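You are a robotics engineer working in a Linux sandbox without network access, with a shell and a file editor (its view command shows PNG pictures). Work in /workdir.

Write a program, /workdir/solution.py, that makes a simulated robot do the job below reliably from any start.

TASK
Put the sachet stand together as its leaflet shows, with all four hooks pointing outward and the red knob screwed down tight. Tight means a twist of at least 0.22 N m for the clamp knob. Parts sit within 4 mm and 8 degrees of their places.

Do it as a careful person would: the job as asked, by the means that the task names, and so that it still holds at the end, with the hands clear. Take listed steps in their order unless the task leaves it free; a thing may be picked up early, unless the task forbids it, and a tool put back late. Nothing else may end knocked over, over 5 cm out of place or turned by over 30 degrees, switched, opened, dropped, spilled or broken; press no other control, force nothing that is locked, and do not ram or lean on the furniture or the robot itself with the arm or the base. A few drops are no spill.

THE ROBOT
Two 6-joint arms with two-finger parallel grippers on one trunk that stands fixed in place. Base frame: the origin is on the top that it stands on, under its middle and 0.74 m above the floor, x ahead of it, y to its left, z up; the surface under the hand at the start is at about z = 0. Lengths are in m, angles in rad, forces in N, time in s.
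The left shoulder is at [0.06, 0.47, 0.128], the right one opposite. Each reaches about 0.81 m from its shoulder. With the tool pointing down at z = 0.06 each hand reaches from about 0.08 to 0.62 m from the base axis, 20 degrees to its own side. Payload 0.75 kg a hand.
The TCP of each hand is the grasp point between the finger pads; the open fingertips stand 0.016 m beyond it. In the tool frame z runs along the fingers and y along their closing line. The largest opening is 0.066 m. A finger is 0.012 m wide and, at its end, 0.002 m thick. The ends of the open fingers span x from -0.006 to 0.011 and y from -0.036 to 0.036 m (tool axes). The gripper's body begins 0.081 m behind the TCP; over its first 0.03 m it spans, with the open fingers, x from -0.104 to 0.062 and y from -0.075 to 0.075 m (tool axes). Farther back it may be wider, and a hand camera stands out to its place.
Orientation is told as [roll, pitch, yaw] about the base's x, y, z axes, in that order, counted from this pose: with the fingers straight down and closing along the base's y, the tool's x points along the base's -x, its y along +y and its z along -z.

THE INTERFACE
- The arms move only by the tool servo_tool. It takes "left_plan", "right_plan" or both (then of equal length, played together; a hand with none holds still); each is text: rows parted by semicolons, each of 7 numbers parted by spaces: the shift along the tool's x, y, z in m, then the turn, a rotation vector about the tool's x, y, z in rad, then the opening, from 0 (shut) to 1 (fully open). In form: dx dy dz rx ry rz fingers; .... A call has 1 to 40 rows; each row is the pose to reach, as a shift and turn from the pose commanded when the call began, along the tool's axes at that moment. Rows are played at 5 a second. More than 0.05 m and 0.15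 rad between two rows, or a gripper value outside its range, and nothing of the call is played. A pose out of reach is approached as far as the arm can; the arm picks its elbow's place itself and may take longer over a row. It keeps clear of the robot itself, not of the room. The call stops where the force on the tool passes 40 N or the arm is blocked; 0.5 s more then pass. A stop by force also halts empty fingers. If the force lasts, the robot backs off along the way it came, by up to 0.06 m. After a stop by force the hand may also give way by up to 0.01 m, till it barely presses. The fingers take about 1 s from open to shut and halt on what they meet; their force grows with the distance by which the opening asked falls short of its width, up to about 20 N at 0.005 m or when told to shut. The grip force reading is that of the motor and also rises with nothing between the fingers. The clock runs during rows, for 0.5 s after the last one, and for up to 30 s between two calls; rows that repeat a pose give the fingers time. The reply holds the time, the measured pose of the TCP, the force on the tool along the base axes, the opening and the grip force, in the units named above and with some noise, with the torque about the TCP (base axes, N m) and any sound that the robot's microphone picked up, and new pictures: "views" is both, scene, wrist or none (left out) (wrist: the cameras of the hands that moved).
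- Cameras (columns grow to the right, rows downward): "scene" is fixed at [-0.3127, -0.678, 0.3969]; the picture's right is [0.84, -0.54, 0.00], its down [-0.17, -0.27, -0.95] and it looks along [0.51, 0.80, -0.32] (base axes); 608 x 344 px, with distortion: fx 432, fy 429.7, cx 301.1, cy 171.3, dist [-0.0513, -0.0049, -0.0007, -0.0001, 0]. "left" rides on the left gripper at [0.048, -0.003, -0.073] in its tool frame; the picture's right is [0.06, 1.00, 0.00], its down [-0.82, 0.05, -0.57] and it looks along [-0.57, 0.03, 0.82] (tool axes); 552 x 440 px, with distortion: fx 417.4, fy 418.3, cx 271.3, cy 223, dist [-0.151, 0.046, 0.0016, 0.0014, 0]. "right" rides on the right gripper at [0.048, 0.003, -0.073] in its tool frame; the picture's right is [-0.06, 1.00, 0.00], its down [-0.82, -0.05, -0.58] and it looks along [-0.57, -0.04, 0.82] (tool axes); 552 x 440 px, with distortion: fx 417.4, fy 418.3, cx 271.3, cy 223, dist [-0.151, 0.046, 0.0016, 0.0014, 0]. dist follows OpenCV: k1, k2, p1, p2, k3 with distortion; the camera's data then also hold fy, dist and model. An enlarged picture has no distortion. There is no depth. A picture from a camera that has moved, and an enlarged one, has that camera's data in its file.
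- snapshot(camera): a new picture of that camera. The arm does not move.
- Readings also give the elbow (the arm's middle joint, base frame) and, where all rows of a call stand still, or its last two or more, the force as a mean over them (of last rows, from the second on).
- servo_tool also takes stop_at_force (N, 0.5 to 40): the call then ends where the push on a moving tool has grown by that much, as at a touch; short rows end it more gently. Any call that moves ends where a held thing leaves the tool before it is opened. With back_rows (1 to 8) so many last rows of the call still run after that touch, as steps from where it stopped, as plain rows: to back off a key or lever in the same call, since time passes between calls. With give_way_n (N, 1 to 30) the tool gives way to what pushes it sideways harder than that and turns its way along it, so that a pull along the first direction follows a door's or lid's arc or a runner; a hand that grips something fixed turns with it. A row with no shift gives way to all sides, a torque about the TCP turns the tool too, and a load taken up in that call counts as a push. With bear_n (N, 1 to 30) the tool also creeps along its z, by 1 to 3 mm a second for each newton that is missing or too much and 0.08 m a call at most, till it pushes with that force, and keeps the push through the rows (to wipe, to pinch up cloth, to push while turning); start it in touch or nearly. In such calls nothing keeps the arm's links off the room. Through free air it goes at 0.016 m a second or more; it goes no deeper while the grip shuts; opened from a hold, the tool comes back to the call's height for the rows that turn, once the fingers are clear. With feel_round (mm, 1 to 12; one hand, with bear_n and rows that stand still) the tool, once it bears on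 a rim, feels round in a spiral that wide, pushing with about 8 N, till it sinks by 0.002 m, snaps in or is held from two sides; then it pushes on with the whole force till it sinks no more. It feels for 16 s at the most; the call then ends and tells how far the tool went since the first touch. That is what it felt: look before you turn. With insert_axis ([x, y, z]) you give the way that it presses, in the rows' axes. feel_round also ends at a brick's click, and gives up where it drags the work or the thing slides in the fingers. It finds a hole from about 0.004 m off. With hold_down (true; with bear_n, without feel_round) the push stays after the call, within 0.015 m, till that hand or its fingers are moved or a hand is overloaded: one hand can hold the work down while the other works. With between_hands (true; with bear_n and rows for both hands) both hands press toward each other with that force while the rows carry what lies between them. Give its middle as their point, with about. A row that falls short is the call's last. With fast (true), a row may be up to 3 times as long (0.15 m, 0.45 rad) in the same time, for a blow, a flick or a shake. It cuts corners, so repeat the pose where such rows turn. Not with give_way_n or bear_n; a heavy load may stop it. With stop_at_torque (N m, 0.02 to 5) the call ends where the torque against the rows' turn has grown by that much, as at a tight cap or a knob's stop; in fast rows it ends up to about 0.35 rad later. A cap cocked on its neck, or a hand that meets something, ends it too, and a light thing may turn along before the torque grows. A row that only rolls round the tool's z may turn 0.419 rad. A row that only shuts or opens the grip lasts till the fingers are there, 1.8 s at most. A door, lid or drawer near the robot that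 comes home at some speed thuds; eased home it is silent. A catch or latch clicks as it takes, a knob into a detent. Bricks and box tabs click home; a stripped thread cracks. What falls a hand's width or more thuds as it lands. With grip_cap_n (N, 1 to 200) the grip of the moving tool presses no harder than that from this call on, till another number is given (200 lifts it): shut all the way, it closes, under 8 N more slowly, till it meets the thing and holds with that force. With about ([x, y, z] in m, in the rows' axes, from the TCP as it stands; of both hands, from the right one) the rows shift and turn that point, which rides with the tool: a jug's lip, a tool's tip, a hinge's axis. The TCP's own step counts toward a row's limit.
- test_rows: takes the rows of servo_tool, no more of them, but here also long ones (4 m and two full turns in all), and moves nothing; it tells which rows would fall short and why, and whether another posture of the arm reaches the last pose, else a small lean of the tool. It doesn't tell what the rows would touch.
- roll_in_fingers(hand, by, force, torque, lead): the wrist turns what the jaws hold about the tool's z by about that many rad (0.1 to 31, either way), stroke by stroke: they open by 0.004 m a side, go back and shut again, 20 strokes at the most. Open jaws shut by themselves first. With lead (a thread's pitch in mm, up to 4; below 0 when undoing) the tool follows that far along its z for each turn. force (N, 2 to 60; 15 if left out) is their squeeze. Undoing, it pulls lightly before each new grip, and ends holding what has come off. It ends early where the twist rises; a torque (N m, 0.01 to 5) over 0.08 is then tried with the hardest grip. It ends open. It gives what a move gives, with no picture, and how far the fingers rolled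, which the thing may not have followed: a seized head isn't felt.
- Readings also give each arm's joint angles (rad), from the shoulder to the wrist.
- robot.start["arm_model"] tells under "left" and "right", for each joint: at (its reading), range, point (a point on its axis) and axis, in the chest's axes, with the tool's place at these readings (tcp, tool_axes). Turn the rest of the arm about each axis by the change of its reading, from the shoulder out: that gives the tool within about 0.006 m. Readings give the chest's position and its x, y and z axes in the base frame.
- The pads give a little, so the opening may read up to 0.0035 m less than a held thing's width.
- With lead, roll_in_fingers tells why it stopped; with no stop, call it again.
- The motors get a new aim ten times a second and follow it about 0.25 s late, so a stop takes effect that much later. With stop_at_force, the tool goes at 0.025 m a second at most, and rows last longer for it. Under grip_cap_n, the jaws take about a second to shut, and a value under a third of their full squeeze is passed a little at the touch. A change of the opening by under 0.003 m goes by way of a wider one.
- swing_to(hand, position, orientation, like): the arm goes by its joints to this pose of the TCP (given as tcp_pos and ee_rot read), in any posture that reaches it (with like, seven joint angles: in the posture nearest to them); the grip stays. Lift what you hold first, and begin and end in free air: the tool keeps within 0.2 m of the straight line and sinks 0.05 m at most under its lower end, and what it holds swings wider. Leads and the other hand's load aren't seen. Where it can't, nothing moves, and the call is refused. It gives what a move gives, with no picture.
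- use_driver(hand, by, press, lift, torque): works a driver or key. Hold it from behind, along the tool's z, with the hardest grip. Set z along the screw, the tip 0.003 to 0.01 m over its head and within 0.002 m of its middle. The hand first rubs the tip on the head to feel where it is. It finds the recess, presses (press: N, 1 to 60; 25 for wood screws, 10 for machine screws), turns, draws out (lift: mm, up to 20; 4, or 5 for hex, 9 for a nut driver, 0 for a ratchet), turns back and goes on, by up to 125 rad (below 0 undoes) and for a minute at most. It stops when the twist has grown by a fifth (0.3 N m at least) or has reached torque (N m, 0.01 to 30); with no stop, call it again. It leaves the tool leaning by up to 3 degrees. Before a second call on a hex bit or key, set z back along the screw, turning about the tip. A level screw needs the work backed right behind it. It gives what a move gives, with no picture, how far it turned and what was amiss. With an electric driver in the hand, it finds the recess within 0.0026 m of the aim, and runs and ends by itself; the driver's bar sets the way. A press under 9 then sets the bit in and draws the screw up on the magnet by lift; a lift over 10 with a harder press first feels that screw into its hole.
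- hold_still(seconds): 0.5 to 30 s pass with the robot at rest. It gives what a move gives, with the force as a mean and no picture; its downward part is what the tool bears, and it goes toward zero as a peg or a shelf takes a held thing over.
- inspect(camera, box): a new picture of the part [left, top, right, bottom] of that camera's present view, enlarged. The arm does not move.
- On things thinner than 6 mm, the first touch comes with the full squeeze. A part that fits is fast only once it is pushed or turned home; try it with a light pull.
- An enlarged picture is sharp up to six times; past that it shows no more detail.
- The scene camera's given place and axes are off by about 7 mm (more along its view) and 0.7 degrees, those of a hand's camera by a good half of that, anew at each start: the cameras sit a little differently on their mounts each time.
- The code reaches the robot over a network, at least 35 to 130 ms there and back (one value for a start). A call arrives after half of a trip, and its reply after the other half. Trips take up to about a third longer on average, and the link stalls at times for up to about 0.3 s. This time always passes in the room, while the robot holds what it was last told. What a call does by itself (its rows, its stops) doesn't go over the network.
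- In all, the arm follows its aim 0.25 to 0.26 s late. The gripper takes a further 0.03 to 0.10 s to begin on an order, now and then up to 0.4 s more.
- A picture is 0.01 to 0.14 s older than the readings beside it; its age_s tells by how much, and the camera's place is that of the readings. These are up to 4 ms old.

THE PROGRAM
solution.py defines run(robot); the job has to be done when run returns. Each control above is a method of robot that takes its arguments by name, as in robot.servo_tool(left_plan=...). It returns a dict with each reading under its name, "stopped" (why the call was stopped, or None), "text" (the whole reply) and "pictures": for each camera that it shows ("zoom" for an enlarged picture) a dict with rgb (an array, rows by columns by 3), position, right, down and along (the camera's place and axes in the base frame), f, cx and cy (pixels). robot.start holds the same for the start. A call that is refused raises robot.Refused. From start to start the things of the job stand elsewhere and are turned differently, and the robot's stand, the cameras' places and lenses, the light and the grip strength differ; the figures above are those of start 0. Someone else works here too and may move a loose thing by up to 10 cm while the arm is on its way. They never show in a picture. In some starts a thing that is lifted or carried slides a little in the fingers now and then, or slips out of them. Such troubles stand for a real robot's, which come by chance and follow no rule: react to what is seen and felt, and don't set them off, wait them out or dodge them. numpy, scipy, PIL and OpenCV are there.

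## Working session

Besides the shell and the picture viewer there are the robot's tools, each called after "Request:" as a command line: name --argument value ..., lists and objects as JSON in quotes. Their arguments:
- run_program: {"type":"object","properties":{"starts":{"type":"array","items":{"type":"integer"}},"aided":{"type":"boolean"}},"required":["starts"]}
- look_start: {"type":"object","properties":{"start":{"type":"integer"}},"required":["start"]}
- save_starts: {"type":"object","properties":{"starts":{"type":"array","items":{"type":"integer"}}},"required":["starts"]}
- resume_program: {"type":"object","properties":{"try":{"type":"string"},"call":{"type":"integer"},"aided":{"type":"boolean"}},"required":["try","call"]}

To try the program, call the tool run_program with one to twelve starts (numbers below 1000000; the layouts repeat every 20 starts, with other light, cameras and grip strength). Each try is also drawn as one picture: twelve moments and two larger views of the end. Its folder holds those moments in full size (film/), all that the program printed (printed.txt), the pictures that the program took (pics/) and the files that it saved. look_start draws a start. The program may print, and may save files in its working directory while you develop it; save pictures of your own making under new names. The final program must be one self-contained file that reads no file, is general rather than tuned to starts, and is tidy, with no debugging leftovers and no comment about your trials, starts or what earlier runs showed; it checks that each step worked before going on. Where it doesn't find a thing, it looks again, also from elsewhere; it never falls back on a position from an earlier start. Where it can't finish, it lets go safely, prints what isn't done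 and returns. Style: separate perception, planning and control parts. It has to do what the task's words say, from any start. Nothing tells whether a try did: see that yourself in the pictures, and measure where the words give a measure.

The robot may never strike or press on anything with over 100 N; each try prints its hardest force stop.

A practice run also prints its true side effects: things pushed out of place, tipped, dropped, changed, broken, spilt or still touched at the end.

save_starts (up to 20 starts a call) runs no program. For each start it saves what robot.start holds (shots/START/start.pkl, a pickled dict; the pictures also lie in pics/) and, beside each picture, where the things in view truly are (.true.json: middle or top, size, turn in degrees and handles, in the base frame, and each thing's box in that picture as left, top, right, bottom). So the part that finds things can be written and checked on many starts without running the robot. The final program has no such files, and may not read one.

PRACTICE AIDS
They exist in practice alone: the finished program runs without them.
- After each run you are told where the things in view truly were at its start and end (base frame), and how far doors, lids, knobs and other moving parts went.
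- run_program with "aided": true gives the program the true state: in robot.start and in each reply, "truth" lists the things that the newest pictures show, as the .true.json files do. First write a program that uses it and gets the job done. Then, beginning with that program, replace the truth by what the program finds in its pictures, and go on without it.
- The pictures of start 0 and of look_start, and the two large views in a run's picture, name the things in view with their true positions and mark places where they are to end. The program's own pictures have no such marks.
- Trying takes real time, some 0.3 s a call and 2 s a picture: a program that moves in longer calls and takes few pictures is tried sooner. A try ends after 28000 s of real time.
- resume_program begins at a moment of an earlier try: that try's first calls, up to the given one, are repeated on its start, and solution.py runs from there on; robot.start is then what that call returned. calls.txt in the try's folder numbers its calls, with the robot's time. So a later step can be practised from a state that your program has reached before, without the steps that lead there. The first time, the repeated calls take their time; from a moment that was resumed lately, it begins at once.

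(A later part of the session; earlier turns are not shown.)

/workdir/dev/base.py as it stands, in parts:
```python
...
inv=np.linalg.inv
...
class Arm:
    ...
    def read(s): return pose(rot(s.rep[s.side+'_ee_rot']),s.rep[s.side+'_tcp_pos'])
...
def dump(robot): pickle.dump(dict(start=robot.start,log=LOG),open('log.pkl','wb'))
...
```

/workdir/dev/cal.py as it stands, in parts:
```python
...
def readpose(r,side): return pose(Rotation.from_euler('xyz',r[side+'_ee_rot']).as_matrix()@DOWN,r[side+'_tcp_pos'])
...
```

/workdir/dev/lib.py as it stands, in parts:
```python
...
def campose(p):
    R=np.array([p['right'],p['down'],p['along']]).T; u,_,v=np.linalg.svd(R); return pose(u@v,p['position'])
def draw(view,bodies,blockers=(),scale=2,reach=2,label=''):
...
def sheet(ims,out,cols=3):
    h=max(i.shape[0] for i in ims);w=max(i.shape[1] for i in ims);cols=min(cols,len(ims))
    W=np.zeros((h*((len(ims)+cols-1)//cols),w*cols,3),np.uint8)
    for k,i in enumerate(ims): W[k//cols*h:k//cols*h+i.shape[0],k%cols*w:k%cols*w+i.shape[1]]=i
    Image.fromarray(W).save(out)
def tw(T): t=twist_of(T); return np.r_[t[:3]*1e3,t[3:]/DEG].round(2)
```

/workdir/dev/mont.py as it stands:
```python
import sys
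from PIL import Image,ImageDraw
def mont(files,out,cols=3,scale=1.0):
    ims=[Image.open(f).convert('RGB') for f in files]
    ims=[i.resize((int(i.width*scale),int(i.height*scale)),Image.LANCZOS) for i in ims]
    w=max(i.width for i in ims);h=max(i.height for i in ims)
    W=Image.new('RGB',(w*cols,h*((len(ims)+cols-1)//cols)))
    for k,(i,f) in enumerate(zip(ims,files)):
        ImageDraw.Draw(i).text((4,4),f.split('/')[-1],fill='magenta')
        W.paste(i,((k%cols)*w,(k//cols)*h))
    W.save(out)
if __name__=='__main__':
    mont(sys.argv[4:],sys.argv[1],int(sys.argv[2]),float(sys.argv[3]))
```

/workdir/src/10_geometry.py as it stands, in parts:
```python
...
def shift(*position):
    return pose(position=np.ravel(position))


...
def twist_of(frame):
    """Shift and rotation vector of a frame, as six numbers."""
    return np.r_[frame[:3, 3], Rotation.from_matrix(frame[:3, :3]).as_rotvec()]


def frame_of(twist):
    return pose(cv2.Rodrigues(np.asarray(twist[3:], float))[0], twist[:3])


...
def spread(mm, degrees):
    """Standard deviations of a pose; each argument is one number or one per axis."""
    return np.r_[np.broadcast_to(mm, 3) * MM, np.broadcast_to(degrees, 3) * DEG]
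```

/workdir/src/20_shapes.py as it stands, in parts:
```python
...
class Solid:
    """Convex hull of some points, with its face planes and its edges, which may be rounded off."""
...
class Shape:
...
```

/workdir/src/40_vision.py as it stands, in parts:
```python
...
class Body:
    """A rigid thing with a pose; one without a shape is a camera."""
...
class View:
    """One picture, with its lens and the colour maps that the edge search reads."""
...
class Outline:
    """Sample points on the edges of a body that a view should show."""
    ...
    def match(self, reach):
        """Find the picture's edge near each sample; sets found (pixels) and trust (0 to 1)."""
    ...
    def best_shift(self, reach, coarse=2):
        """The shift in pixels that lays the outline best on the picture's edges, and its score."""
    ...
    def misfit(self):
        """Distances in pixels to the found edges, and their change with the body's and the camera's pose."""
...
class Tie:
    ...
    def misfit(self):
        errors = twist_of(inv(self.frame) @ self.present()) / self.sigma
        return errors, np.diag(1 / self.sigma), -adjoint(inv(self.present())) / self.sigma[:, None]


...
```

Request:
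run_program --starts '[0,3]' --aided true

```text
start 0: the program ran to its end; ended at 134 s after 117 calls; force stops 0; side effects: none; picture: runs/009_start0/film.png
truly, at the start (base frame, m): stand foot middle [0.164, 0.015, 0.033], turned -90.0 degrees; square post middle [0.294, 0.145, 0.092], turned -90.0 degrees; cross hub middle [0.119, 0.192, 0.017], turned 177.0 degrees; display hook middle [0.104, -0.168, 0.029], turned -90.0 degrees; display hook middle [-0.005, -0.199, 0.007], turned -139.0 degrees; display hook middle [0.259, -0.141, 0.016], turned -107.0 degrees; display hook middle [0.289, -0.029, 0.016], turned 40.0 degrees; clamp knob middle [0.296, -0.074, 0.033], turned -74.0 degrees; stand leaflet middle [0.483, -0.012, 0.133], turned -89.0 degrees; stand kit board middle [0.209, 0.015, 0.017], turned -90.0 degrees; red dishcloth middle [0.298, -0.464, 0.019]; yellow duster middle [0.264, 0.485, 0.014]
truly, at the end (base frame, m): stand foot middle [0.164, 0.015, 0.033], turned -90.0 degrees; square post middle [0.294, 0.145, 0.092], turned -90.0 degrees; cross hub middle [0.179, 0.19, 0.017], turned 177.0 degrees; display hook middle [0.104, -0.168, 0.029], turned -90.0 degrees; display hook middle [-0.005, -0.199, 0.007], turned -139.0 degrees; display hook middle [0.259, -0.141, 0.016], turned -107.0 degrees; display hook middle [0.289, -0.029, 0.016], turned 40.0 degrees; clamp knob middle [0.296, -0.074, 0.033], turned -74.0 degrees; stand kit board middle [0.209, 0.015, 0.017], turned -90.0 degrees; yellow duster middle [0.264, 0.485, 0.014]; red dishcloth middle [0.298, -0.464, 0.019]; stand leaflet middle [0.483, -0.012, 0.133], turned -89.0 degrees
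 0, -4]]
(-2.6  1.9 -2.4|27) (-0.2  0.0 -0.5|22) ( 1.0  0.0 -0.5|20) (-0.2 -0.4 -0.4|11) (-0.4  0.3  0.8| 1) (-0.0 -0.6 -0.3| 2) [[0, 34, 10, 1, 1, -1], [-3, 1, 1, -3, 0, 0]]
( 3.6 -3.4  5.0|24) ( 0.7 -1.0  3.2|13) (-0.3 -0.2  0.8|14) (-0.3  0.8 -1.1|15) ( 0.1  0.5 -1.2|12) ( 0.5  0.3 -0.6| 5) [[1, 34, 8, -3, 1, -2], [-1, 6, 1, -1, 1, -3]]
(-2.2  1.5 -1.1|30) ( 0.2 -0.6  0.6|30) (-0.3  0.6  0.5|14) (-0.2  0.3 -0.5|13) (-0.2 -0.2 -0.3| 4) [[1, 38, 8, -3, 7, 3], [-1, 6, -2, -3, 1, -5]]
(-0.1 -0.9 -1.4| 9) ( 0.6 -0.5  0.4| 4) (-0.1 -0.5  0.3| 8) (-0.3  0.5  0.2| 8) (-0.3  0.5  0.1| 6) (-0.2  0.6  0.0| 9) [[-2, 38, 11, -1, 0, 3], [-3, 5, 2, -2, 0, -2]]
( 0.8 -1.9  0.2|23) (-0.3 -0.3  0.2|15) ( 0.1 -0.1  0.1|13) ( 0.2 -0.6 -0.1| 7) (-0.2  0.2 -0.3| 9) ( 1.3  0.1  0.2| 4) [[3, 38, 13, -4, 2, -5], [-3, 3, 2, -1, 0, 1]]
creep [ 0.2 -0.3  0.3]
creep [ 0.3 -0.5  0.5]
creep [ 0.5 -0.6  0.3]
down [ 0.9 -2.  -2.3] [ 0.2  7.  -0.8 -0.5 -4.4 -0. ]
down [ 0.8 -1.9 -4.5] [-0.3 11.6 -0.4  1.2 -2.6 -1.6]
down [ 0.9 -2.3 -8.5] [-0.1 21.6 -2.1  0.6  0.3  0.2]
down [ 1.  -2.5 -9.1] [-0.2 22.6 -1.4  0.7 -1.4 -0. ]
down [  1.3  -2.8 -13.2] [-0.7 31.5 -0.9  0.8 -1.5 -2.2]
l base err [-1.3 -0.1 -5.1] dq [ 3 26 -4  2  6 -2] F [4.1, -8.6, 0.4] [0.25, 0.13, -0.03] op 0.0661  
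( 1.7  0.8  2.1|22) (-0.8 -0.2 -2.4| 3) (-0.3  0.2 -2.0| 5) ( 0.3  0.3 -0.8| 4) (-1.0 -0.6  1.1| 4) (-0.5  0.0 -1.8| 4) [[-5, 23, 13, -1, 7, -5], [-1, 0, -4, -4, -2, -1]]
(-0.7 -1.0  0.2|22) (-0.3 -0.6  0.9|19) ( 1.1 -0.1  0.4| 4) ( 0.2  0.8 -0.9| 4) ( 0.1  0.9 -0.9| 3) ( 0.2  0.7 -0.4| 5) [[1, 20, 8, -2, 6, 4], [-3, 1, -4, -4, 3, -1]]
(-3.0 -2.2  0.0|17) (-0.3 -0.3  0.1|14) ( 0.1  0.3  0.3| 7) (-0.1  0.5  0.3| 5) ( 0.2 -0.0  0.1| 3) [[1, 20, 13, 0, 6, 4], [-2, 0, -4, -6, -7, -2]]
( 2.1  3.3  0.6|25) ( 1.5 -0.4  1.2|16) (-0.6 -0.0 -0.1| 6) (-0.6  1.1 -0.6| 5) ( 0.2 -0.2  0.1| 3) [[-1, 21, 11, 0, 3, -6], [-1, 0, -2, -1, -4, -2]]
( 0.3 -1.2  1.5|36) ( 0.4 -1.5 -0.3|14) (-0.6  0.6  0.1|11) (-1.0  0.6 -0.1| 9) ( 0.1 -0.0  0.1| 5) [[-1, 21, 11, 2, 3, 0], [-8, 0, -2, -1, -7, -8]]
( 0.6 -0.1 -1.3|30) ( 0.3 -0.0  0.2|14) (-0.2 -0.0  0.2| 9) [[0, 26, 11, 2, 7, 0], [-8, 0, -5, -1, -7, -7]]
creep [-0.1  0.3 -0.2]
creep [-0.2  0.5 -0.2]
creep [-0.3  0.6 -0.3]
down [-0.2  0.5 -1.4] [ 0.4  4.3 -0.1 -0.8 -1.2  5.7]
down [-0.4  0.7 -2.2] [ 0.2  6.6  0.7 -0.1 -1.5  5.1]
down [-0.9  0.8 -4.9] [ 1.2 15.7  1.9  0.5 -3.3  3.7]
down [-0.9  0.9 -6.1] [-0.4 20.6  1.7  2.4 -3.2  2.1]
down [-1.   1.1 -7.1] [-0.9 23.5  2.7  3.1 -4.3  1.2]

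start 3: the program ran to its end; ended at 96 s after 82 calls; force stops 0; side effects: none; picture: runs/009_start3/film.png
truly, at the start (base frame, m): stand foot middle [0.264, -0.035, 0.033], turned -90.0 degrees; square post middle [0.394, 0.095, 0.092], turned -90.0 degrees; cross hub middle [0.197, 0.169, 0.017], turned -162.0 degrees; display hook middle [0.213, -0.283, 0.011], turned 104.0 degrees; display hook middle [0.127, -0.142, 0.007], turned 84.0 degrees; display hook middle [0.369, -0.265, 0.016], turned -60.0 degrees; display hook middle [0.406, -0.05, 0.016], turned 17.0 degrees; clamp knob middle [0.409, 0.001, 0.033], turned 175.0 degrees; stand kit board middle [0.309, -0.035, 0.017], turned -90.0 degrees; stand leaflet middle [0.585, -0.017, 0.133], turned -89.0 degrees; yellow duster middle [0.364, 0.435, 0.014]; red dishcloth middle [0.398, -0.514, 0.019]
truly, at the end (base frame, m): stand foot middle [0.264, -0.035, 0.033], turned -90.0 degrees; square post middle [0.394, 0.095, 0.092], turned -90.0 degrees; cross hub middle [0.197, 0.169, 0.017], turned -162.0 degrees; display hook middle [0.213, -0.283, 0.011], turned 104.0 degrees; display hook middle [0.127, -0.142, 0.007], turned 84.0 degrees; display hook middle [0.369, -0.265, 0.016], turned -60.0 degrees; display hook middle [0.406, -0.05, 0.016], turned 17.0 degrees; clamp knob middle [0.409, 0.001, 0.033], turned 175.0 degrees; yellow duster middle [0.364, 0.435, 0.014]; stand kit board middle [0.309, -0.035, 0.017], turned -90.0 degrees; red dishcloth middle [0.398, -0.514, 0.019]
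, -5, -1, 2, -6]]
( 0.8  7.1  2.8|17) ( 0.9 -0.3  3.2|11) (-0.4 -0.5  1.5| 7) (-0.5  0.8  0.1| 6) ( 0.7 -0.4 -0.4| 5) (-0.2  0.8  0.2| 8) [[2, 40, 9, 3, -2, -1], [-2, 7, 8, 3, 1, -4]]
(-0.4 -6.0 -1.5|24) (-1.3 -2.3  0.7|13) (-0.2 -0.1  0.9| 8) ( 1.3  0.1  0.7| 9) (-0.2  0.5 -0.3| 6) (-0.4  0.8 -0.9| 7) [[2, 40, 12, 2, -1, -3], [-3, 9, 5, -1, 0, -4]]
(-2.4  1.9 -1.5|38) ( 0.0  0.9 -1.0| 8) ( 0.0  0.4 -0.5| 6) ( 0.1  0.2 -0.6| 6) [[2, 42, 12, 1, 0, 1], [-1, 9, -4, -1, 0, 2]]
( 0.2  1.8 -1.1|34) ( 0.5 -0.8  0.3|14) ( 0.6 -1.1  0.5|12) ( 0.3 -0.9  0.7| 7) (-0.0 -0.4  0.2| 4) (-0.4  0.1 -0.5| 4) [[2, 40, 13, 1, 6, 4], [-2, 9, 3, 1, -2, -6]]
(-0.7  0.5 -0.3|30) (-0.3 -0.3 -0.2| 5) (-0.3 -0.1 -0.4| 5) ( 0.2  0.2 -0.5| 4) [[2, 40, 13, 1, 6, 4], [-2, 7, 3, -1, -4, -4]]
creep [ 0.1  0.  -0.2]
creep [ 0.2  0.1 -0.3]
creep [ 0.3  0.1 -0.5]
down [ 0.5  0.2 -2.9] [ 0.4  5.8 -2.4 -2.5  4.3  9.3]
down [ 0.6 -0.3 -5.9] [ 1.1 14.8 -8.1 -3.9 10.3 10. ]
down [ 1.3 -1.3 -7.3] [ 0.7 17.9 -7.9 -3.7  4.9  9.1]
down [ 1.5 -1.6 -8.3] [ 0.6 21.  -9.8 -3.6  5.9  8.8]
down [  1.4  -1.2 -13. ] [ 0.2 29.  -8.6 -3.1  9.1  9.2]
l base err [-1.6  0.6 -7.7] dq [ 3 26  4  2 -4 -6] F [3.8, -7.3, 1.0] [0.11, 0.15, 0.03] op 0.0662  
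( 2.5 -0.2  8.8|22) ( 0.7 -0.3 -2.4| 4) ( 0.8 -0.4 -1.2| 9) (-0.1  0.3  0.1| 9) (-0.5  0.4 -0.7| 5) ( 1.1  0.2 -0.1| 5) [[3, 22, 15, 2, 1, -2], [2, 2, -1, 2, 1, 0]]
(-2.6 -1.6 -1.0|25) (-0.5 -1.1 -0.1|12) (-0.2 -0.3 -0.4| 8) ( 0.5 -0.4 -0.0| 6) (-0.5  0.8 -1.0| 8) (-1.3  1.0 -0.3| 6) [[1, 20, 12, 1, 5, -2], [-1, 2, -1, -1, -5, -4]]
( 3.1  4.9  3.8|29) ( 1.8 -1.1  2.5| 7) (-0.0  0.1 -0.2| 7) [[5, 23, 17, 1, 5, 8], [-1, 2, -1, -3, -5, -4]]
(-2.2 -2.7 -1.9|17) (-1.3  0.1 -0.1| 8) ( 0.1  0.4  0.1| 8) ( 0.3  0.4  0.6| 3) (-1.4 -0.1 -0.3| 7) ( 0.1  0.4 -0.4| 7) [[-1, 23, 15, 3, 2, -5], [-1, 2, -2, -4, -7, -2]]
( 1.3  1.2 -1.3| 9) (-0.5 -0.5  1.1| 5) ( 1.0  0.5  1.1| 8) ( 0.3 -0.0  0.2| 6) (-1.2 -0.6 -0.6| 4) (-1.0 -0.7 -0.7| 4) [[-3, 26, 16, 0, -1, -8], [0, 5, 2, -1, -7, 1]]
( 2.5  0.9  0.5|26) ( 2.0  0.9 -0.6|19) (-0.9  0.5 -1.2| 8) (-0.7  0.2 -1.0| 5) (-0.3  0.2 -0.7| 6) ( 0.4 -0.8  0.4| 5) [[1, 26, 14, 0, -1, 1], [0, -3, 4, 1, -3, -1]]
creep [ 0.4 -0.1  0.2]
creep [ 0.5 -0.3  0.4]
creep [ 0.7 -0.6  0.8]
down [ 0.8 -0.3 -1.4] [ 0.   8.   0.4 -1.4 -0.9  0.5]
down [ 0.9  0.  -3.1] [-0.8 14.1  0.8 -1.6 -1.6 -1.3]
down [ 0.9  0.  -3.2] [-1.2 16.1 -0.8 -1.   0.8 -2.1]
down [ 0.5 -0.3 -5.1] [ 1.4 23.  -0.4 -2.  -1.2 -0.1]
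down [ 0.4 -0.4 -6.5] [ 2.4 29.9 -1.9 -2.7  0.   3. ]
```

```bash
cd /workdir; cat runs/009_start0/printed.txt | cut -c1-230; head -20 runs/009_start3/printed.txt | cut -c1-230
```

```text
r swing err [ 3.6  3.5 -3.1] dq [ 4 20 -3  0 -5  5] F [5.1, 3.4, 3.8] [0.09, -0.24, -0.01] op 0.066  
l swing err [  4.3  -3.6 -18.7] dq [-2 37 17  0 -7  3] F [-0.1, 0.2, -5.1] [-0.2, -0.15, 0.04] op 0.0661  
l base err [ 0.8  3.6 -6. ] dq [-4 -1 23  0 -2  7] F [-3.2, 11.9, -3.6] [0.2, 0.08, 0.01] op 0.0661  
( 1.1 -6.5  3.5|24) (-0.1 -0.3  2.3|10) ( 0.2  0.3 -1.1| 6) ( 0.5 -1.5  1.6| 3) (-0.3 -0.5  0.4| 3) (-0.4 -0.2 -0.4| 5) [[2, 38, 7, 1, 4, 3], [-2, 8, 9, -3, 1, -5]]
(-0.2  5.5  5.4|21) (-0.1  1.5  4.1| 4) (-0.8 -1.8 -0.3| 6) (-1.3  0.5 -2.0|11) ( 0.6  0.9 -1.5| 7) ( 0.7 -0.2 -0.0| 3) [[2, 40, 13, 3, 4, 1], [-2, 6, 3, 0, -2, -1]]
(-0.3 -4.5 -2.9|26) (-0.5 -0.1 -1.0| 4) (-0.3  0.4  0.1| 4) ( 0.2  0.4  0.8| 4) ( 0.6 -0.5 -0.8| 4) ( 0.6  0.4 -0.0| 3) [[1, 38, 13, 2, 2, -4], [-2, 3, 4, -1, -1, -3]]
(-2.5  1.5  0.4|29) (-0.6 -0.5  0.9| 6) ( 0.0 -0.1 -0.1| 2) [[1, 39, 13, 0, 2, -4], [-2, 3, 6, -1, 0, -2]]
( 0.1  1.7 -0.1|32) ( 0.1  1.1 -0.1| 9) ( 0.1  0.6 -0.3| 6) (-0.2 -0.0 -0.0| 7) [[3, 41, 13, 0, 0, 0], [-2, 3, 2, -3, -1, -2]]
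(-0.5 -0.6  0.7|32) ( 0.2  0.1 -0.8| 3) ( 0.1  0.3 -0.8| 4) (-0.0  0.2  2.0| 5) (-0.1 -0.2  1.2| 7) (-0.1 -0.1  0.8| 6) [[4, 45, 10, -3, 2, 0], [-3, 6, 2, 1, 1, -3]]
creep [ 0.2 -0.1  0.9]
creep [ 0.3 -0.3  1.9]
creep [ 0.5 -0.2  2.3]
down [ 0.6 -0.7  2.1] [ 0.7  0.1  0.6 -1.5 -3.   1.6]
down [ 0.8 -1.5 -1.8] [ 0.5  8.4  0.6 -1.1 -4.1  0.4]
down [ 0.9 -1.8 -5.5] [ 0.4 16.3  0.5 -1.1 -2.8  1.3]
down [ 0.9 -1.9 -6. ] [ 0.5 17.4  0.5 -1.3 -2.9  1.4]
down [ 1.  -2.2 -9.8] [ 0.8 24.5  2.1 -2.  -3.5  1.7]
l base err [ -0.1  -0.8 -16.4] dq [ 5 36  1 -8  4  4] F [2.7, -11.6, 2.4] [0.27, 0.04, 0.0] op 0.0661  
( 0.5  0.3 17.7|33) ( 0.1  0.3  0.6| 7) (-0.9 -1.0 -0.7| 1) (-0.5 -0.9 -0.6| 6) ( 0.5  0.0 -0.5| 7) (-0.1 -0.4  0.8| 4) [[1, 35, 10, 3, -1, 1], [-2, 3, 2, -1, 0, -4]]
(-2.6  1.9 -2.4|27) (-0.2  0.0 -0.5|22) ( 1.0  0.0 -0.5|20) (-0.2 -0.4 -0.4|11) (-0.4  0.3  0.8| 1) (-0.0 -0.6 -0.3| 2) [[0, 34, 10, 1, 1, -1], [-3, 1, 1, -3, 0, 0]]
( 3.6 -3.4  5.0|24) ( 0.7 -1.0  3.2|13) (-0.3 -0.2  0.8|14) (-0.3  0.8 -1.1|15) ( 0.1  0.5 -1.2|12) ( 0.5  0.3 -0.6| 5) [[1, 34, 8, -3, 1, -2], [-1, 6, 1, -1, 1, -3]]
(-2.2  1.5 -1.1|30) ( 0.2 -0.6  0.6|30) (-0.3  0.6  0.5|14) (-0.2  0.3 -0.5|13) (-0.2 -0.2 -0.3| 4) [[1, 38, 8, -3, 7, 3], [-1, 6, -2, -3, 1, -5]]
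(-0.1 -0.9 -1.4| 9) ( 0.6 -0.5  0.4| 4) (-0.1 -0.5  0.3| 8) (-0.3  0.5  0.2| 8) (-0.3  0.5  0.1| 6) (-0.2  0.6  0.0| 9) [[-2, 38, 11, -1, 0, 3], [-3, 5, 2, -2, 0, -2]]
( 0.8 -1.9  0.2|23) (-0.3 -0.3  0.2|15) ( 0.1 -0.1  0.1|13) ( 0.2 -0.6 -0.1| 7) (-0.2  0.2 -0.3| 9) ( 1.3  0.1  0.2| 4) [[3, 38, 13, -4, 2, -5], [-3, 3, 2, -1, 0, 1]]
creep [ 0.2 -0.3  0.3]
creep [ 0.3 -0.5  0.5]
creep [ 0.5 -0.6  0.3]
down [ 0.9 -2.  -2.3] [ 0.2  7.  -0.8 -0.5 -4.4 -0. ]
down [ 0.8 -1.9 -4.5] [-0.3 11.6 -0.4  1.2 -2.6 -1.6]
down [ 0.9 -2.3 -8.5] [-0.1 21.6 -2.1  0.6  0.3  0.2]
down [ 1.  -2.5 -9.1] [-0.2 22.6 -1.4  0.7 -1.4 -0. ]
down [  1.3  -2.8 -13.2] [-0.7 31.5 -0.9  0.8 -1.5 -2.2]
l base err [-1.3 -0.1 -5.1] dq [ 3 26 -4  2  6 -2] F [4.1, -8.6, 0.4] [0.25, 0.13, -0.03] op 0.0661  
( 1.7  0.8  2.1|22) (-0.8 -0.2 -2.4| 3) (-0.3  0.2 -2.0| 5) ( 0.3  0.3 -0.8| 4) (-1.0 -0.6  1.1| 4) (-0.5  0.0 -1.8| 4) [[-5, 23, 13, -1, 7, -5], [-1, 0, -4, -4, -2, -1]]
(-0.7 -1.0  0.2|22) (-0.3 -0.6  0.9|19) ( 1.1 -0.1  0.4| 4) ( 0.2  0.8 -0.9| 4) ( 0.1  0.9 -0.9| 3) ( 0.2  0.7 -0.4| 5) [[1, 20, 8, -2, 6, 4], [-3, 1, -4, -4, 3, -1]]
(-3.0 -2.2  0.0|17) (-0.3 -0.3  0.1|14) ( 0.1  0.3  0.3| 7) (-0.1  0.5  0.3| 5) ( 0.2 -0.0  0.1| 3) [[1, 20, 13, 0, 6, 4], [-2, 0, -4, -6, -7, -2]]
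( 2.1  3.3  0.6|25) ( 1.5 -0.4  1.2|16) (-0.6 -0.0 -0.1| 6) (-0.6  1.1 -0.6| 5) ( 0.2 -0.2  0.1| 3) [[-1, 21, 11, 0, 3, -6], [-1, 0, -2, -1, -4, -2]]
( 0.3 -1.2  1.5|36) ( 0.4 -1.5 -0.3|14) (-0.6  0.6  0.1|11) (-1.0  0.6 -0.1| 9) ( 0.1 -0.0  0.1| 5) [[-1, 21, 11, 2, 3, 0], [-8, 0, -2, -1, -7, -8]]
( 0.6 -0.1 -1.3|30) ( 0.3 -0.0  0.2|14) (-0.2 -0.0  0.2| 9) [[0, 26, 11, 2, 7, 0], [-8, 0, -5, -1, -7, -7]]
creep [-0.1  0.3 -0.2]
creep [-0.2  0.5 -0.2]
creep [-0.3  0.6 -0.3]
down [-0.2  0.5 -1.4] [ 0.4  4.3 -0.1 -0.8 -1.2  5.7]
down [-0.4  0.7 -2.2] [ 0.2  6.6  0.7 -0.1 -1.5  5.1]
down [-0.9  0.8 -4.9] [ 1.2 15.7  1.9  0.5 -3.3  3.7]
down [-0.9  0.9 -6.1] [-0.4 20.6  1.7  2.4 -3.2  2.1]
down [-1.   1.1 -7.1] [-0.9 23.5  2.7  3.1 -4.3  1.2]
r swing err [ 4.2  3.7 -4. ] dq [ 6 22 -3 -2 -7  3] F [5.6, 3.5, 4.9] [0.14, -0.14, 0.01] op 0.0662  
l swing err [  3.5  -3.9 -19.4] dq [-2 39 15  2 -2  7] F [-0.8, 1.4, -5.2] [-0.19, -0.14, -0.02] op 0.0662  
UNREACHABLE base [ 0.264 -0.035  0.203]
l base err [ 0.4  2.2 -7.2] dq [-3 10  8 -2  5  1] F [-2.9, 6.0, -0.5] [0.24, 0.01, -0.03] op 0.0662  
( 1.5 -5.7  5.7|27) ( 0.1  0.5 -0.9| 7) (-0.6 -0.3 -1.4| 5) ( 0.4 -0.0  0.6| 5) ( 0.2 -1.9  3.1|11) (-0.9 -0.0 -0.2| 3) [[1, 38, 9, 0, 6, 3], [-1, 8, -5, -1, 2, -6]]
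( 0.8  7.1  2.8|17) ( 0.9 -0.3  3.2|11) (-0.4 -0.5  1.5| 7) (-0.5  0.8  0.1| 6) ( 0.7 -0.4 -0.4| 5) (-0.2  0.8  0.2| 8) [[2, 40, 9, 3, -2, -1], [-2, 7, 8, 3, 1, -4]]
(-0.4 -6.0 -1.5|24) (-1.3 -2.3  0.7|13) (-0.2 -0.1  0.9| 8) ( 1.3  0.1  0.7| 9) (-0.2  0.5 -0.3| 6) (-0.4  0.8 -0.9| 7) [[2, 40, 12, 2, -1, -3], [-3, 9, 5, -1, 0, -4]]
(-2.4  1.9 -1.5|38) ( 0.0  0.9 -1.0| 8) ( 0.0  0.4 -0.5| 6) ( 0.1  0.2 -0.6| 6) [[2, 42, 12, 1, 0, 1], [-1, 9, -4, -1, 0, 2]]
( 0.2  1.8 -1.1|34) ( 0.5 -0.8  0.3|14) ( 0.6 -1.1  0.5|12) ( 0.3 -0.9  0.7| 7) (-0.0 -0.4  0.2| 4) (-0.4  0.1 -0.5| 4) [[2, 40, 13, 1, 6, 4], [-2, 9, 3, 1, -2, -6]]
(-0.7  0.5 -0.3|30) (-0.3 -0.3 -0.2| 5) (-0.3 -0.1 -0.4| 5) ( 0.2  0.2 -0.5| 4) [[2, 40, 13, 1, 6, 4], [-2, 7, 3, -1, -4, -4]]
creep [ 0.1  0.  -0.2]
creep [ 0.2  0.1 -0.3]
creep [ 0.3  0.1 -0.5]
down [ 0.5  0.2 -2.9] [ 0.4  5.8 -2.4 -2.5  4.3  9.3]
down [ 0.6 -0.3 -5.9] [ 1.1 14.8 -8.1 -3.9 10.3 10. ]
down [ 1.3 -1.3 -7.3] [ 0.7 17.9 -7.9 -3.7  4.9  9.1]
down [ 1.5 -1.6 -8.3] [ 0.6 21.  -9.8 -3.6  5.9  8.8]
down [  1.4  -1.2 -13. ] [ 0.2 29.  -8.6 -3.1  9.1  9.2]
l base err [-1.6  0.6 -7.7] dq [ 3 26  4  2 -4 -6] F [3.8, -7.3, 1.0] [0.11, 0.15, 0.03] op 0.0662  
( 2.5 -0.2  8.8|22) ( 0.7 -0.3 -2.4| 4) ( 0.8 -0.4 -1.2| 9) (-0.1  0.3  0.1| 9) (-0.5  0.4 -0.7| 5) ( 1.1  0.2 -0.1| 5) [[3, 22, 15, 2, 1, -2], [2, 2, -1, 2, 1, 0]]
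```

```bash
cd /workdir && python3 - <<'E'
exec(open('dev/cal.py').read())
d=pickle.load(open('runs/006_start13/log.pkl','rb'))
for e in d['log']:
    r=e['rep']
    if r.get('pictures'): print(e['side'],e['tag'],{k:v['rgb'].shape for k,v in r['pictures'].items()})
E
ls runs/006_start13/film runs/006_start13/pics; python3 -c "
from PIL import Image
print(Image.open('/workdir/runs/006_start13/film/'+sorted(__import__('os').listdir('/workdir/runs/006_start13/film'))[3]).size)"
```

```text
left taker0.20 {'left': (440, 552, 3)}
left taker0.12 {'left': (440, 552, 3)}
left taker0.07 {'left': (440, 552, 3)}
left taker0.04 {'left': (440, 552, 3)}
left taker0.02 {'left': (440, 552, 3)}
left taker0.00 {'scene': (344, 608, 3), 'left': (440, 552, 3)}
left  {'zoom': (346, 608, 3)}
left sideview {'left': (440, 552, 3)}
left sideview_z {'zoom': (443, 552, 3)}
left sideview {'left': (440, 552, 3)}
left sideview_z {'zoom': (443, 552, 3)}
left sideview {'left': (440, 552, 3)}
runs/006_start13/film:
00_0s.png
01_8s.png
02_8s.png
03_14s.png
04_14s.png
05_16s.png
06_16s.png
07_22s.png
08_22s.png
09_28s.png
10_28s.png
11_28s.png

runs/006_start13/pics:
000_left.json
000_left.png
000_right.json
000_right.png
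000_scene.json
000_scene.png
005_left.json
005_left.png
006_left.json
006_left.png
007_left.json
007_left.png
008_left.json
008_left.png
010_left.json
010_left.png
011_left.json
011_left.png
011_scene.json
011_scene.png
012_zoom.json
012_zoom.png
015_left.json
015_left.png
017_zoom.json
017_zoom.png
019_left.json
019_left.png
020_zoom.json
020_zoom.png
021_left.json
021_left.png
(640, 400)
```

```bash
cd /workdir && python3 dev/mont.py tmp/a.png 3 0.85 runs/006_start13/pics/{005_left,007_left,012_zoom,015_left,019_left,021_left}.png
```

```text
(no output)
```

View /workdir/tmp/a.png

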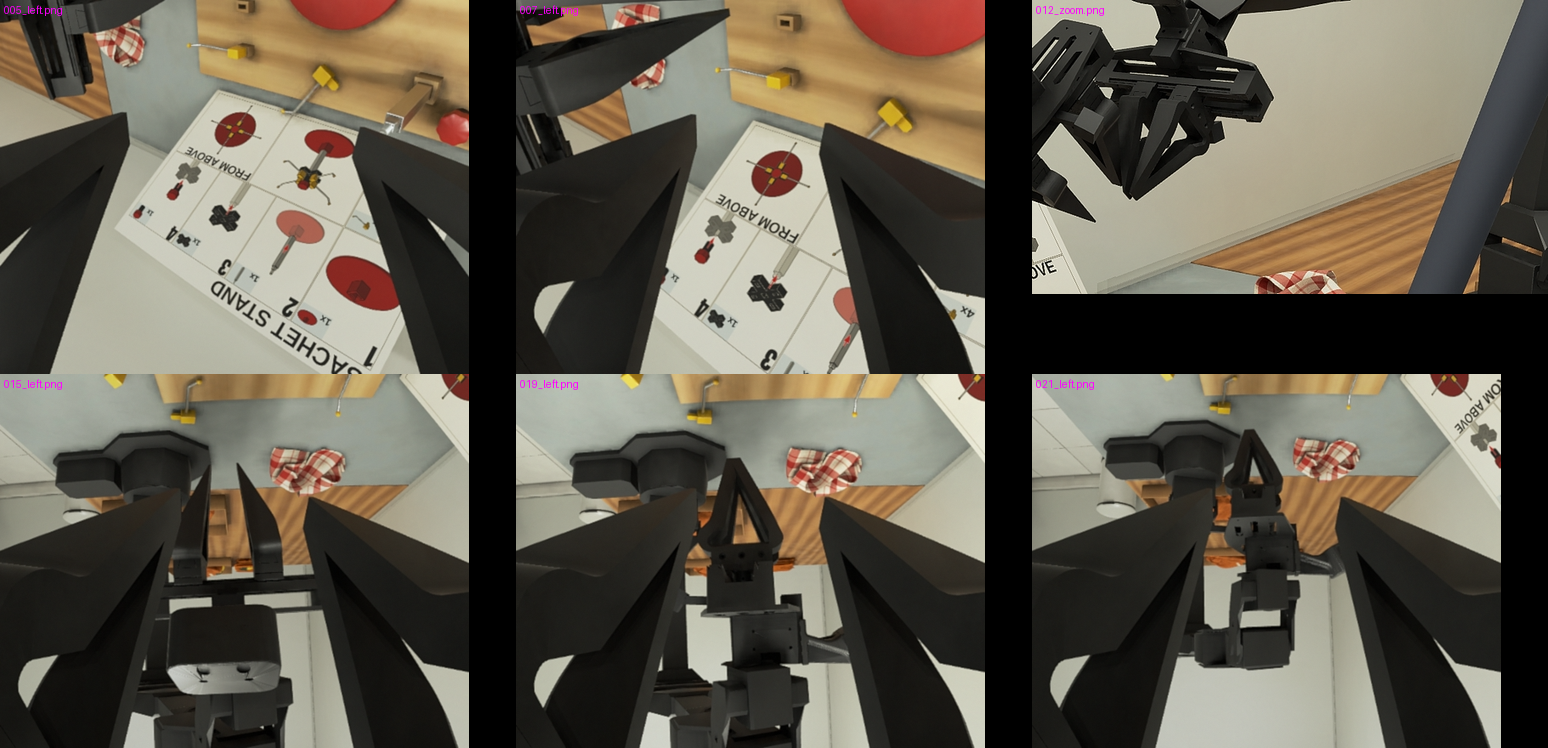

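```bash
cd /workdir && cat > dev/cal_finger.py <<'E'
exec(open('/workdir/dev/cal.py').read())
import inspect
def tips(x0=-3.1,x1=6.5,t=2,a=11,b=11,d=2.3,e=12,y0=0,y1=0,op=66.1):
    S=[]
    for s in(-1,1):
        P=[(x,s*(y+op/2),z) for x,y,z in [(x1,y0,16),(x0,y0,16),(x1,t,16),(x0,t,16),(x1+b,d,-14),(x0-a,d,-14),(x1+b,e,-14),(x0-a,e,-14)]]
        S.append(Solid(P))
    sh=Shape(S)
    keep=(sh.points[sh.tail][:,2]>0)|(sh.points[sh.head][:,2]>0)
    for k in 'tail head left right crease paint rounding owner'.split(): setattr(sh,k,getattr(sh,k)[keep])
    return sh
def fingers_of(v,margin=0): return Body(Shape([Solid(box(1,1,-500,-499))]),np.eye(4))
P={k:v.default for k,v in inspect.signature(tips).parameters.items()}
V=[]
for k in range(20):
    s=pickle.load(open(f'shots/{k}/start.pkl','rb'))
    for side in('left','right'):
        p=s['pictures'][side]; M=inv(readpose(s,side))@campose(p); v=View(p,Body(None,M)); v.cam0=M; V.append(v)
b=Body(tips(**P),np.eye(4))
for v in V:
    best=(-1,None)
    for dz in np.arange(-14,15,2)*MM:
        v.camera.frame=v.cam0@shift(0,0,dz); o=Outline(v,b,(),5); s,sc=o.best_shift(40,2)
        if sc>best[0]: best=(sc,v.camera.frame@shift(*(-s/v.focal*(.1-dz)),0))
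    v.camera.frame=best[1]
    sup=fit([(v,b)],[Tie(v.camera,spread(5,.4),frame=v.cam0)],(),(6,4,3,2))
    v.sup=sup[0]; v.sc=best[0]
print(np.round([v.sup for v in V],2)); print(np.round([v.sc for v in V],2))
E_=np.array([tw(inv(v.cam0)@v.camera.frame) for v in V]); print(E_.mean(0),E_.std(0)); print(E_[:8])
ims=[]
for v in V[:6]:
    im=draw(v,[b],(),2); ims.append(np.hstack([im[160:520,0:300],im[160:520,-400:-100]]))
sheet(ims,'tmp/a.png',2)
pickle.dump((P,[(v.cam0,v.camera.frame) for v in V]),open('tmp/fing.pkl','wb'))
E
time python3 dev/cal_finger.py
```

```text
[0.44 0.56 0.53 0.62 0.52 0.59 0.57 0.53 0.4  0.54 0.46 0.54 0.43 0.49 0.47 0.55 0.44 0.45 0.47 0.52 0.5  0.43 0.43 0.47 0.5  0.5  0.44 0.74 0.41 0.46 0.47 0.51 0.46 0.43 0.51 0.47 0.49
 0.5  0.51 0.47]
[0.44 0.49 0.5  0.47 0.5  0.52 0.44 0.49 0.46 0.57 0.52 0.64 0.51 0.5  0.47 0.56 0.45 0.48 0.47 0.45 0.54 0.51 0.49 0.47 0.46 0.45 0.5  0.56 0.45 0.54 0.49 0.62 0.53 0.5  0.53 0.5  0.6
 0.49 0.49 0.5 ]
[-0.1173  1.152   1.358   0.1125  0.0017 -0.0022] [2.6115 2.2024 4.848  0.051  0.0764 0.1407]
[[ 2.31 -0.03  3.27  0.09  0.05  0.12]
 [ 3.4   4.46  5.52  0.15  0.13  0.16]
 [ 0.39  1.38  1.94  0.04 -0.15  0.06]
 [ 0.36  1.87 -8.01  0.07 -0.02 -0.14]
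 [ 2.53 -0.36 -1.99  0.08 -0.03  0.09]
 [ 3.67 -1.23 -9.37  0.14  0.06  0.18]
 [ 5.69  3.79 11.66  0.27 -0.03 -0.2 ]
 [-0.98  3.73 -4.38  0.03 -0.02  0.08]]
real	0m12.146s
user	0m11.231s
sys	0m0.976s
```

View /workdir/tmp/a.png

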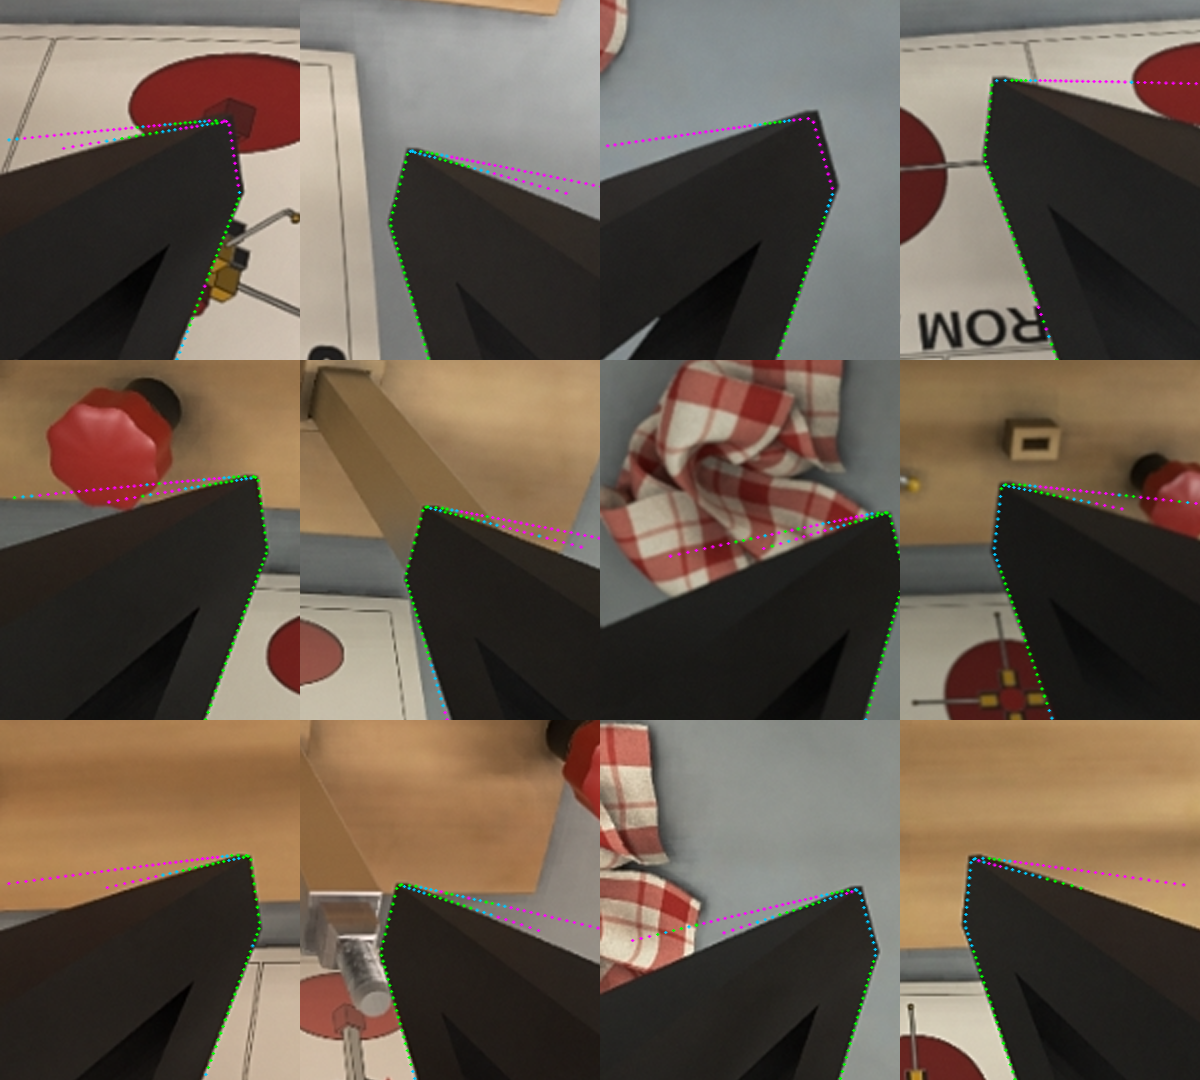

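```bash
cd /workdir && python3 - <<'E'
import re
s=open('dev/cal_finger.py').read()
s=s.replace("a=11,b=11,d=2.3,e=12,y0=0,y1=0","a=11,ao=5,b=11,d=2.3,e=12,y0=0,x0o=-3.1")
s=s.replace("(x1,t,16),(x0,t,16),(x1+b,d,-14),(x0-a,d,-14),(x1+b,e,-14),(x0-a,e,-14)]]","(x1,t,16),(x0o,t,16),(x1+b,d,-14),(x0-a,d,-14),(x1+b,e,-14),(x0-ao,e,-14)]]")
s=s.replace("print(np.round([v.sup","""
def cal(P,free,reaches):
    for reach in reaches:
        def pts(P): return tips(**P).points
        S=tips(**P); b=Body(S,np.eye(4)); n=len(free); m=len(V)
        dS=[(pts({**P,k:P[k]+.01})-S.points)/.01 for k in free]
        J=[];r=[];w=[];x=np.zeros(n+6*m)
        for i,v in enumerate(V):
            o=Outline(v,b,(),5).match(reach); e,Jb,Jc=o.misfit(); j=np.zeros((len(e),n+6*m)); j[:,n+6*i:n+6*i+6]=Jc
            for k in range(n): j[:,k]=(Jb[:,:3]*(dS[k][S.tail[o.edge]]*(1-o.share)+dS[k][S.head[o.edge]]*o.share)).sum(1)
            J.append(j);r.append(e);w.append(o.trust*(o.weight==1))
        J=np.vstack(J);r=np.concatenate(r);w0=np.concatenate(w)
        pr=np.r_[np.full(n,.05),np.tile(1/spread((2.5,2.5,5),.4)**2,m)]; x0=np.r_[np.zeros(n),np.concatenate([twist_of(inv(v.cam0)@v.camera.frame) for v in V])]
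        for it in range(6):
            e=r+J@x; w=w0/(1+(e/(.35*reach))**2)**2
            x=-np.linalg.solve(J.T@(J*w[:,None])+np.diag(pr),J.T@(w*r)+pr*x0)
        for k,f in enumerate(free): P[f]+=x[k]
        for i,v in enumerate(V): v.camera.frame=v.camera.frame@frame_of(x[n+6*i:n+6*i+6])
    print({k:round(float(v),2) for k,v in P.items()},np.sqrt((w*e*e).sum()/w.sum()))
cal(P,['x0','x1','t','ao','b','x0o'],(12,10,8,6,4,3,3,2,2,2)); b=Body(tips(**P),np.eye(4))
print(np.round([v.sup""")
open('dev/cal_finger.py','w').write(s)
E
time python3 dev/cal_finger.py | grep -v '^\[0\.\|^ 0\.'
```

```text
{'x0': -0.3, 'x1': 8.66, 't': -0.1, 'a': 11.0, 'ao': 5.0, 'b': 6.38, 'd': 2.3, 'e': 12.0, 'y0': 0.0, 'x0o': -1.7, 'op': 66.1} 0.1259224642131079
[-0.1285  0.0955 -0.3303 -0.0142  0.0033 -0.0358] [2.3533 2.0774 4.9646 0.2249 0.3054 0.2697]
[[  1.72  -1.05   1.69  -0.04   0.39  -0.25]
 [  3.32   2.28   3.64  -0.7    0.06  -0.2 ]
 [ -0.58  -0.36   1.11  -0.2    0.38   0.17]
 [  0.57   0.73  -9.2    0.15  -0.14   0.1 ]
 [  2.44  -1.48  -3.     0.18   0.08   0.2 ]
 [  3.77  -2.06 -11.14   0.15  -0.01   0.22]
 [  3.95   1.47  10.62  -0.3    0.99  -0.06]
 [ -1.08   2.45  -5.98  -0.17  -0.08  -0.01]]
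real	0m15.589s
user	0m17.957s
sys	0m0.824s
```

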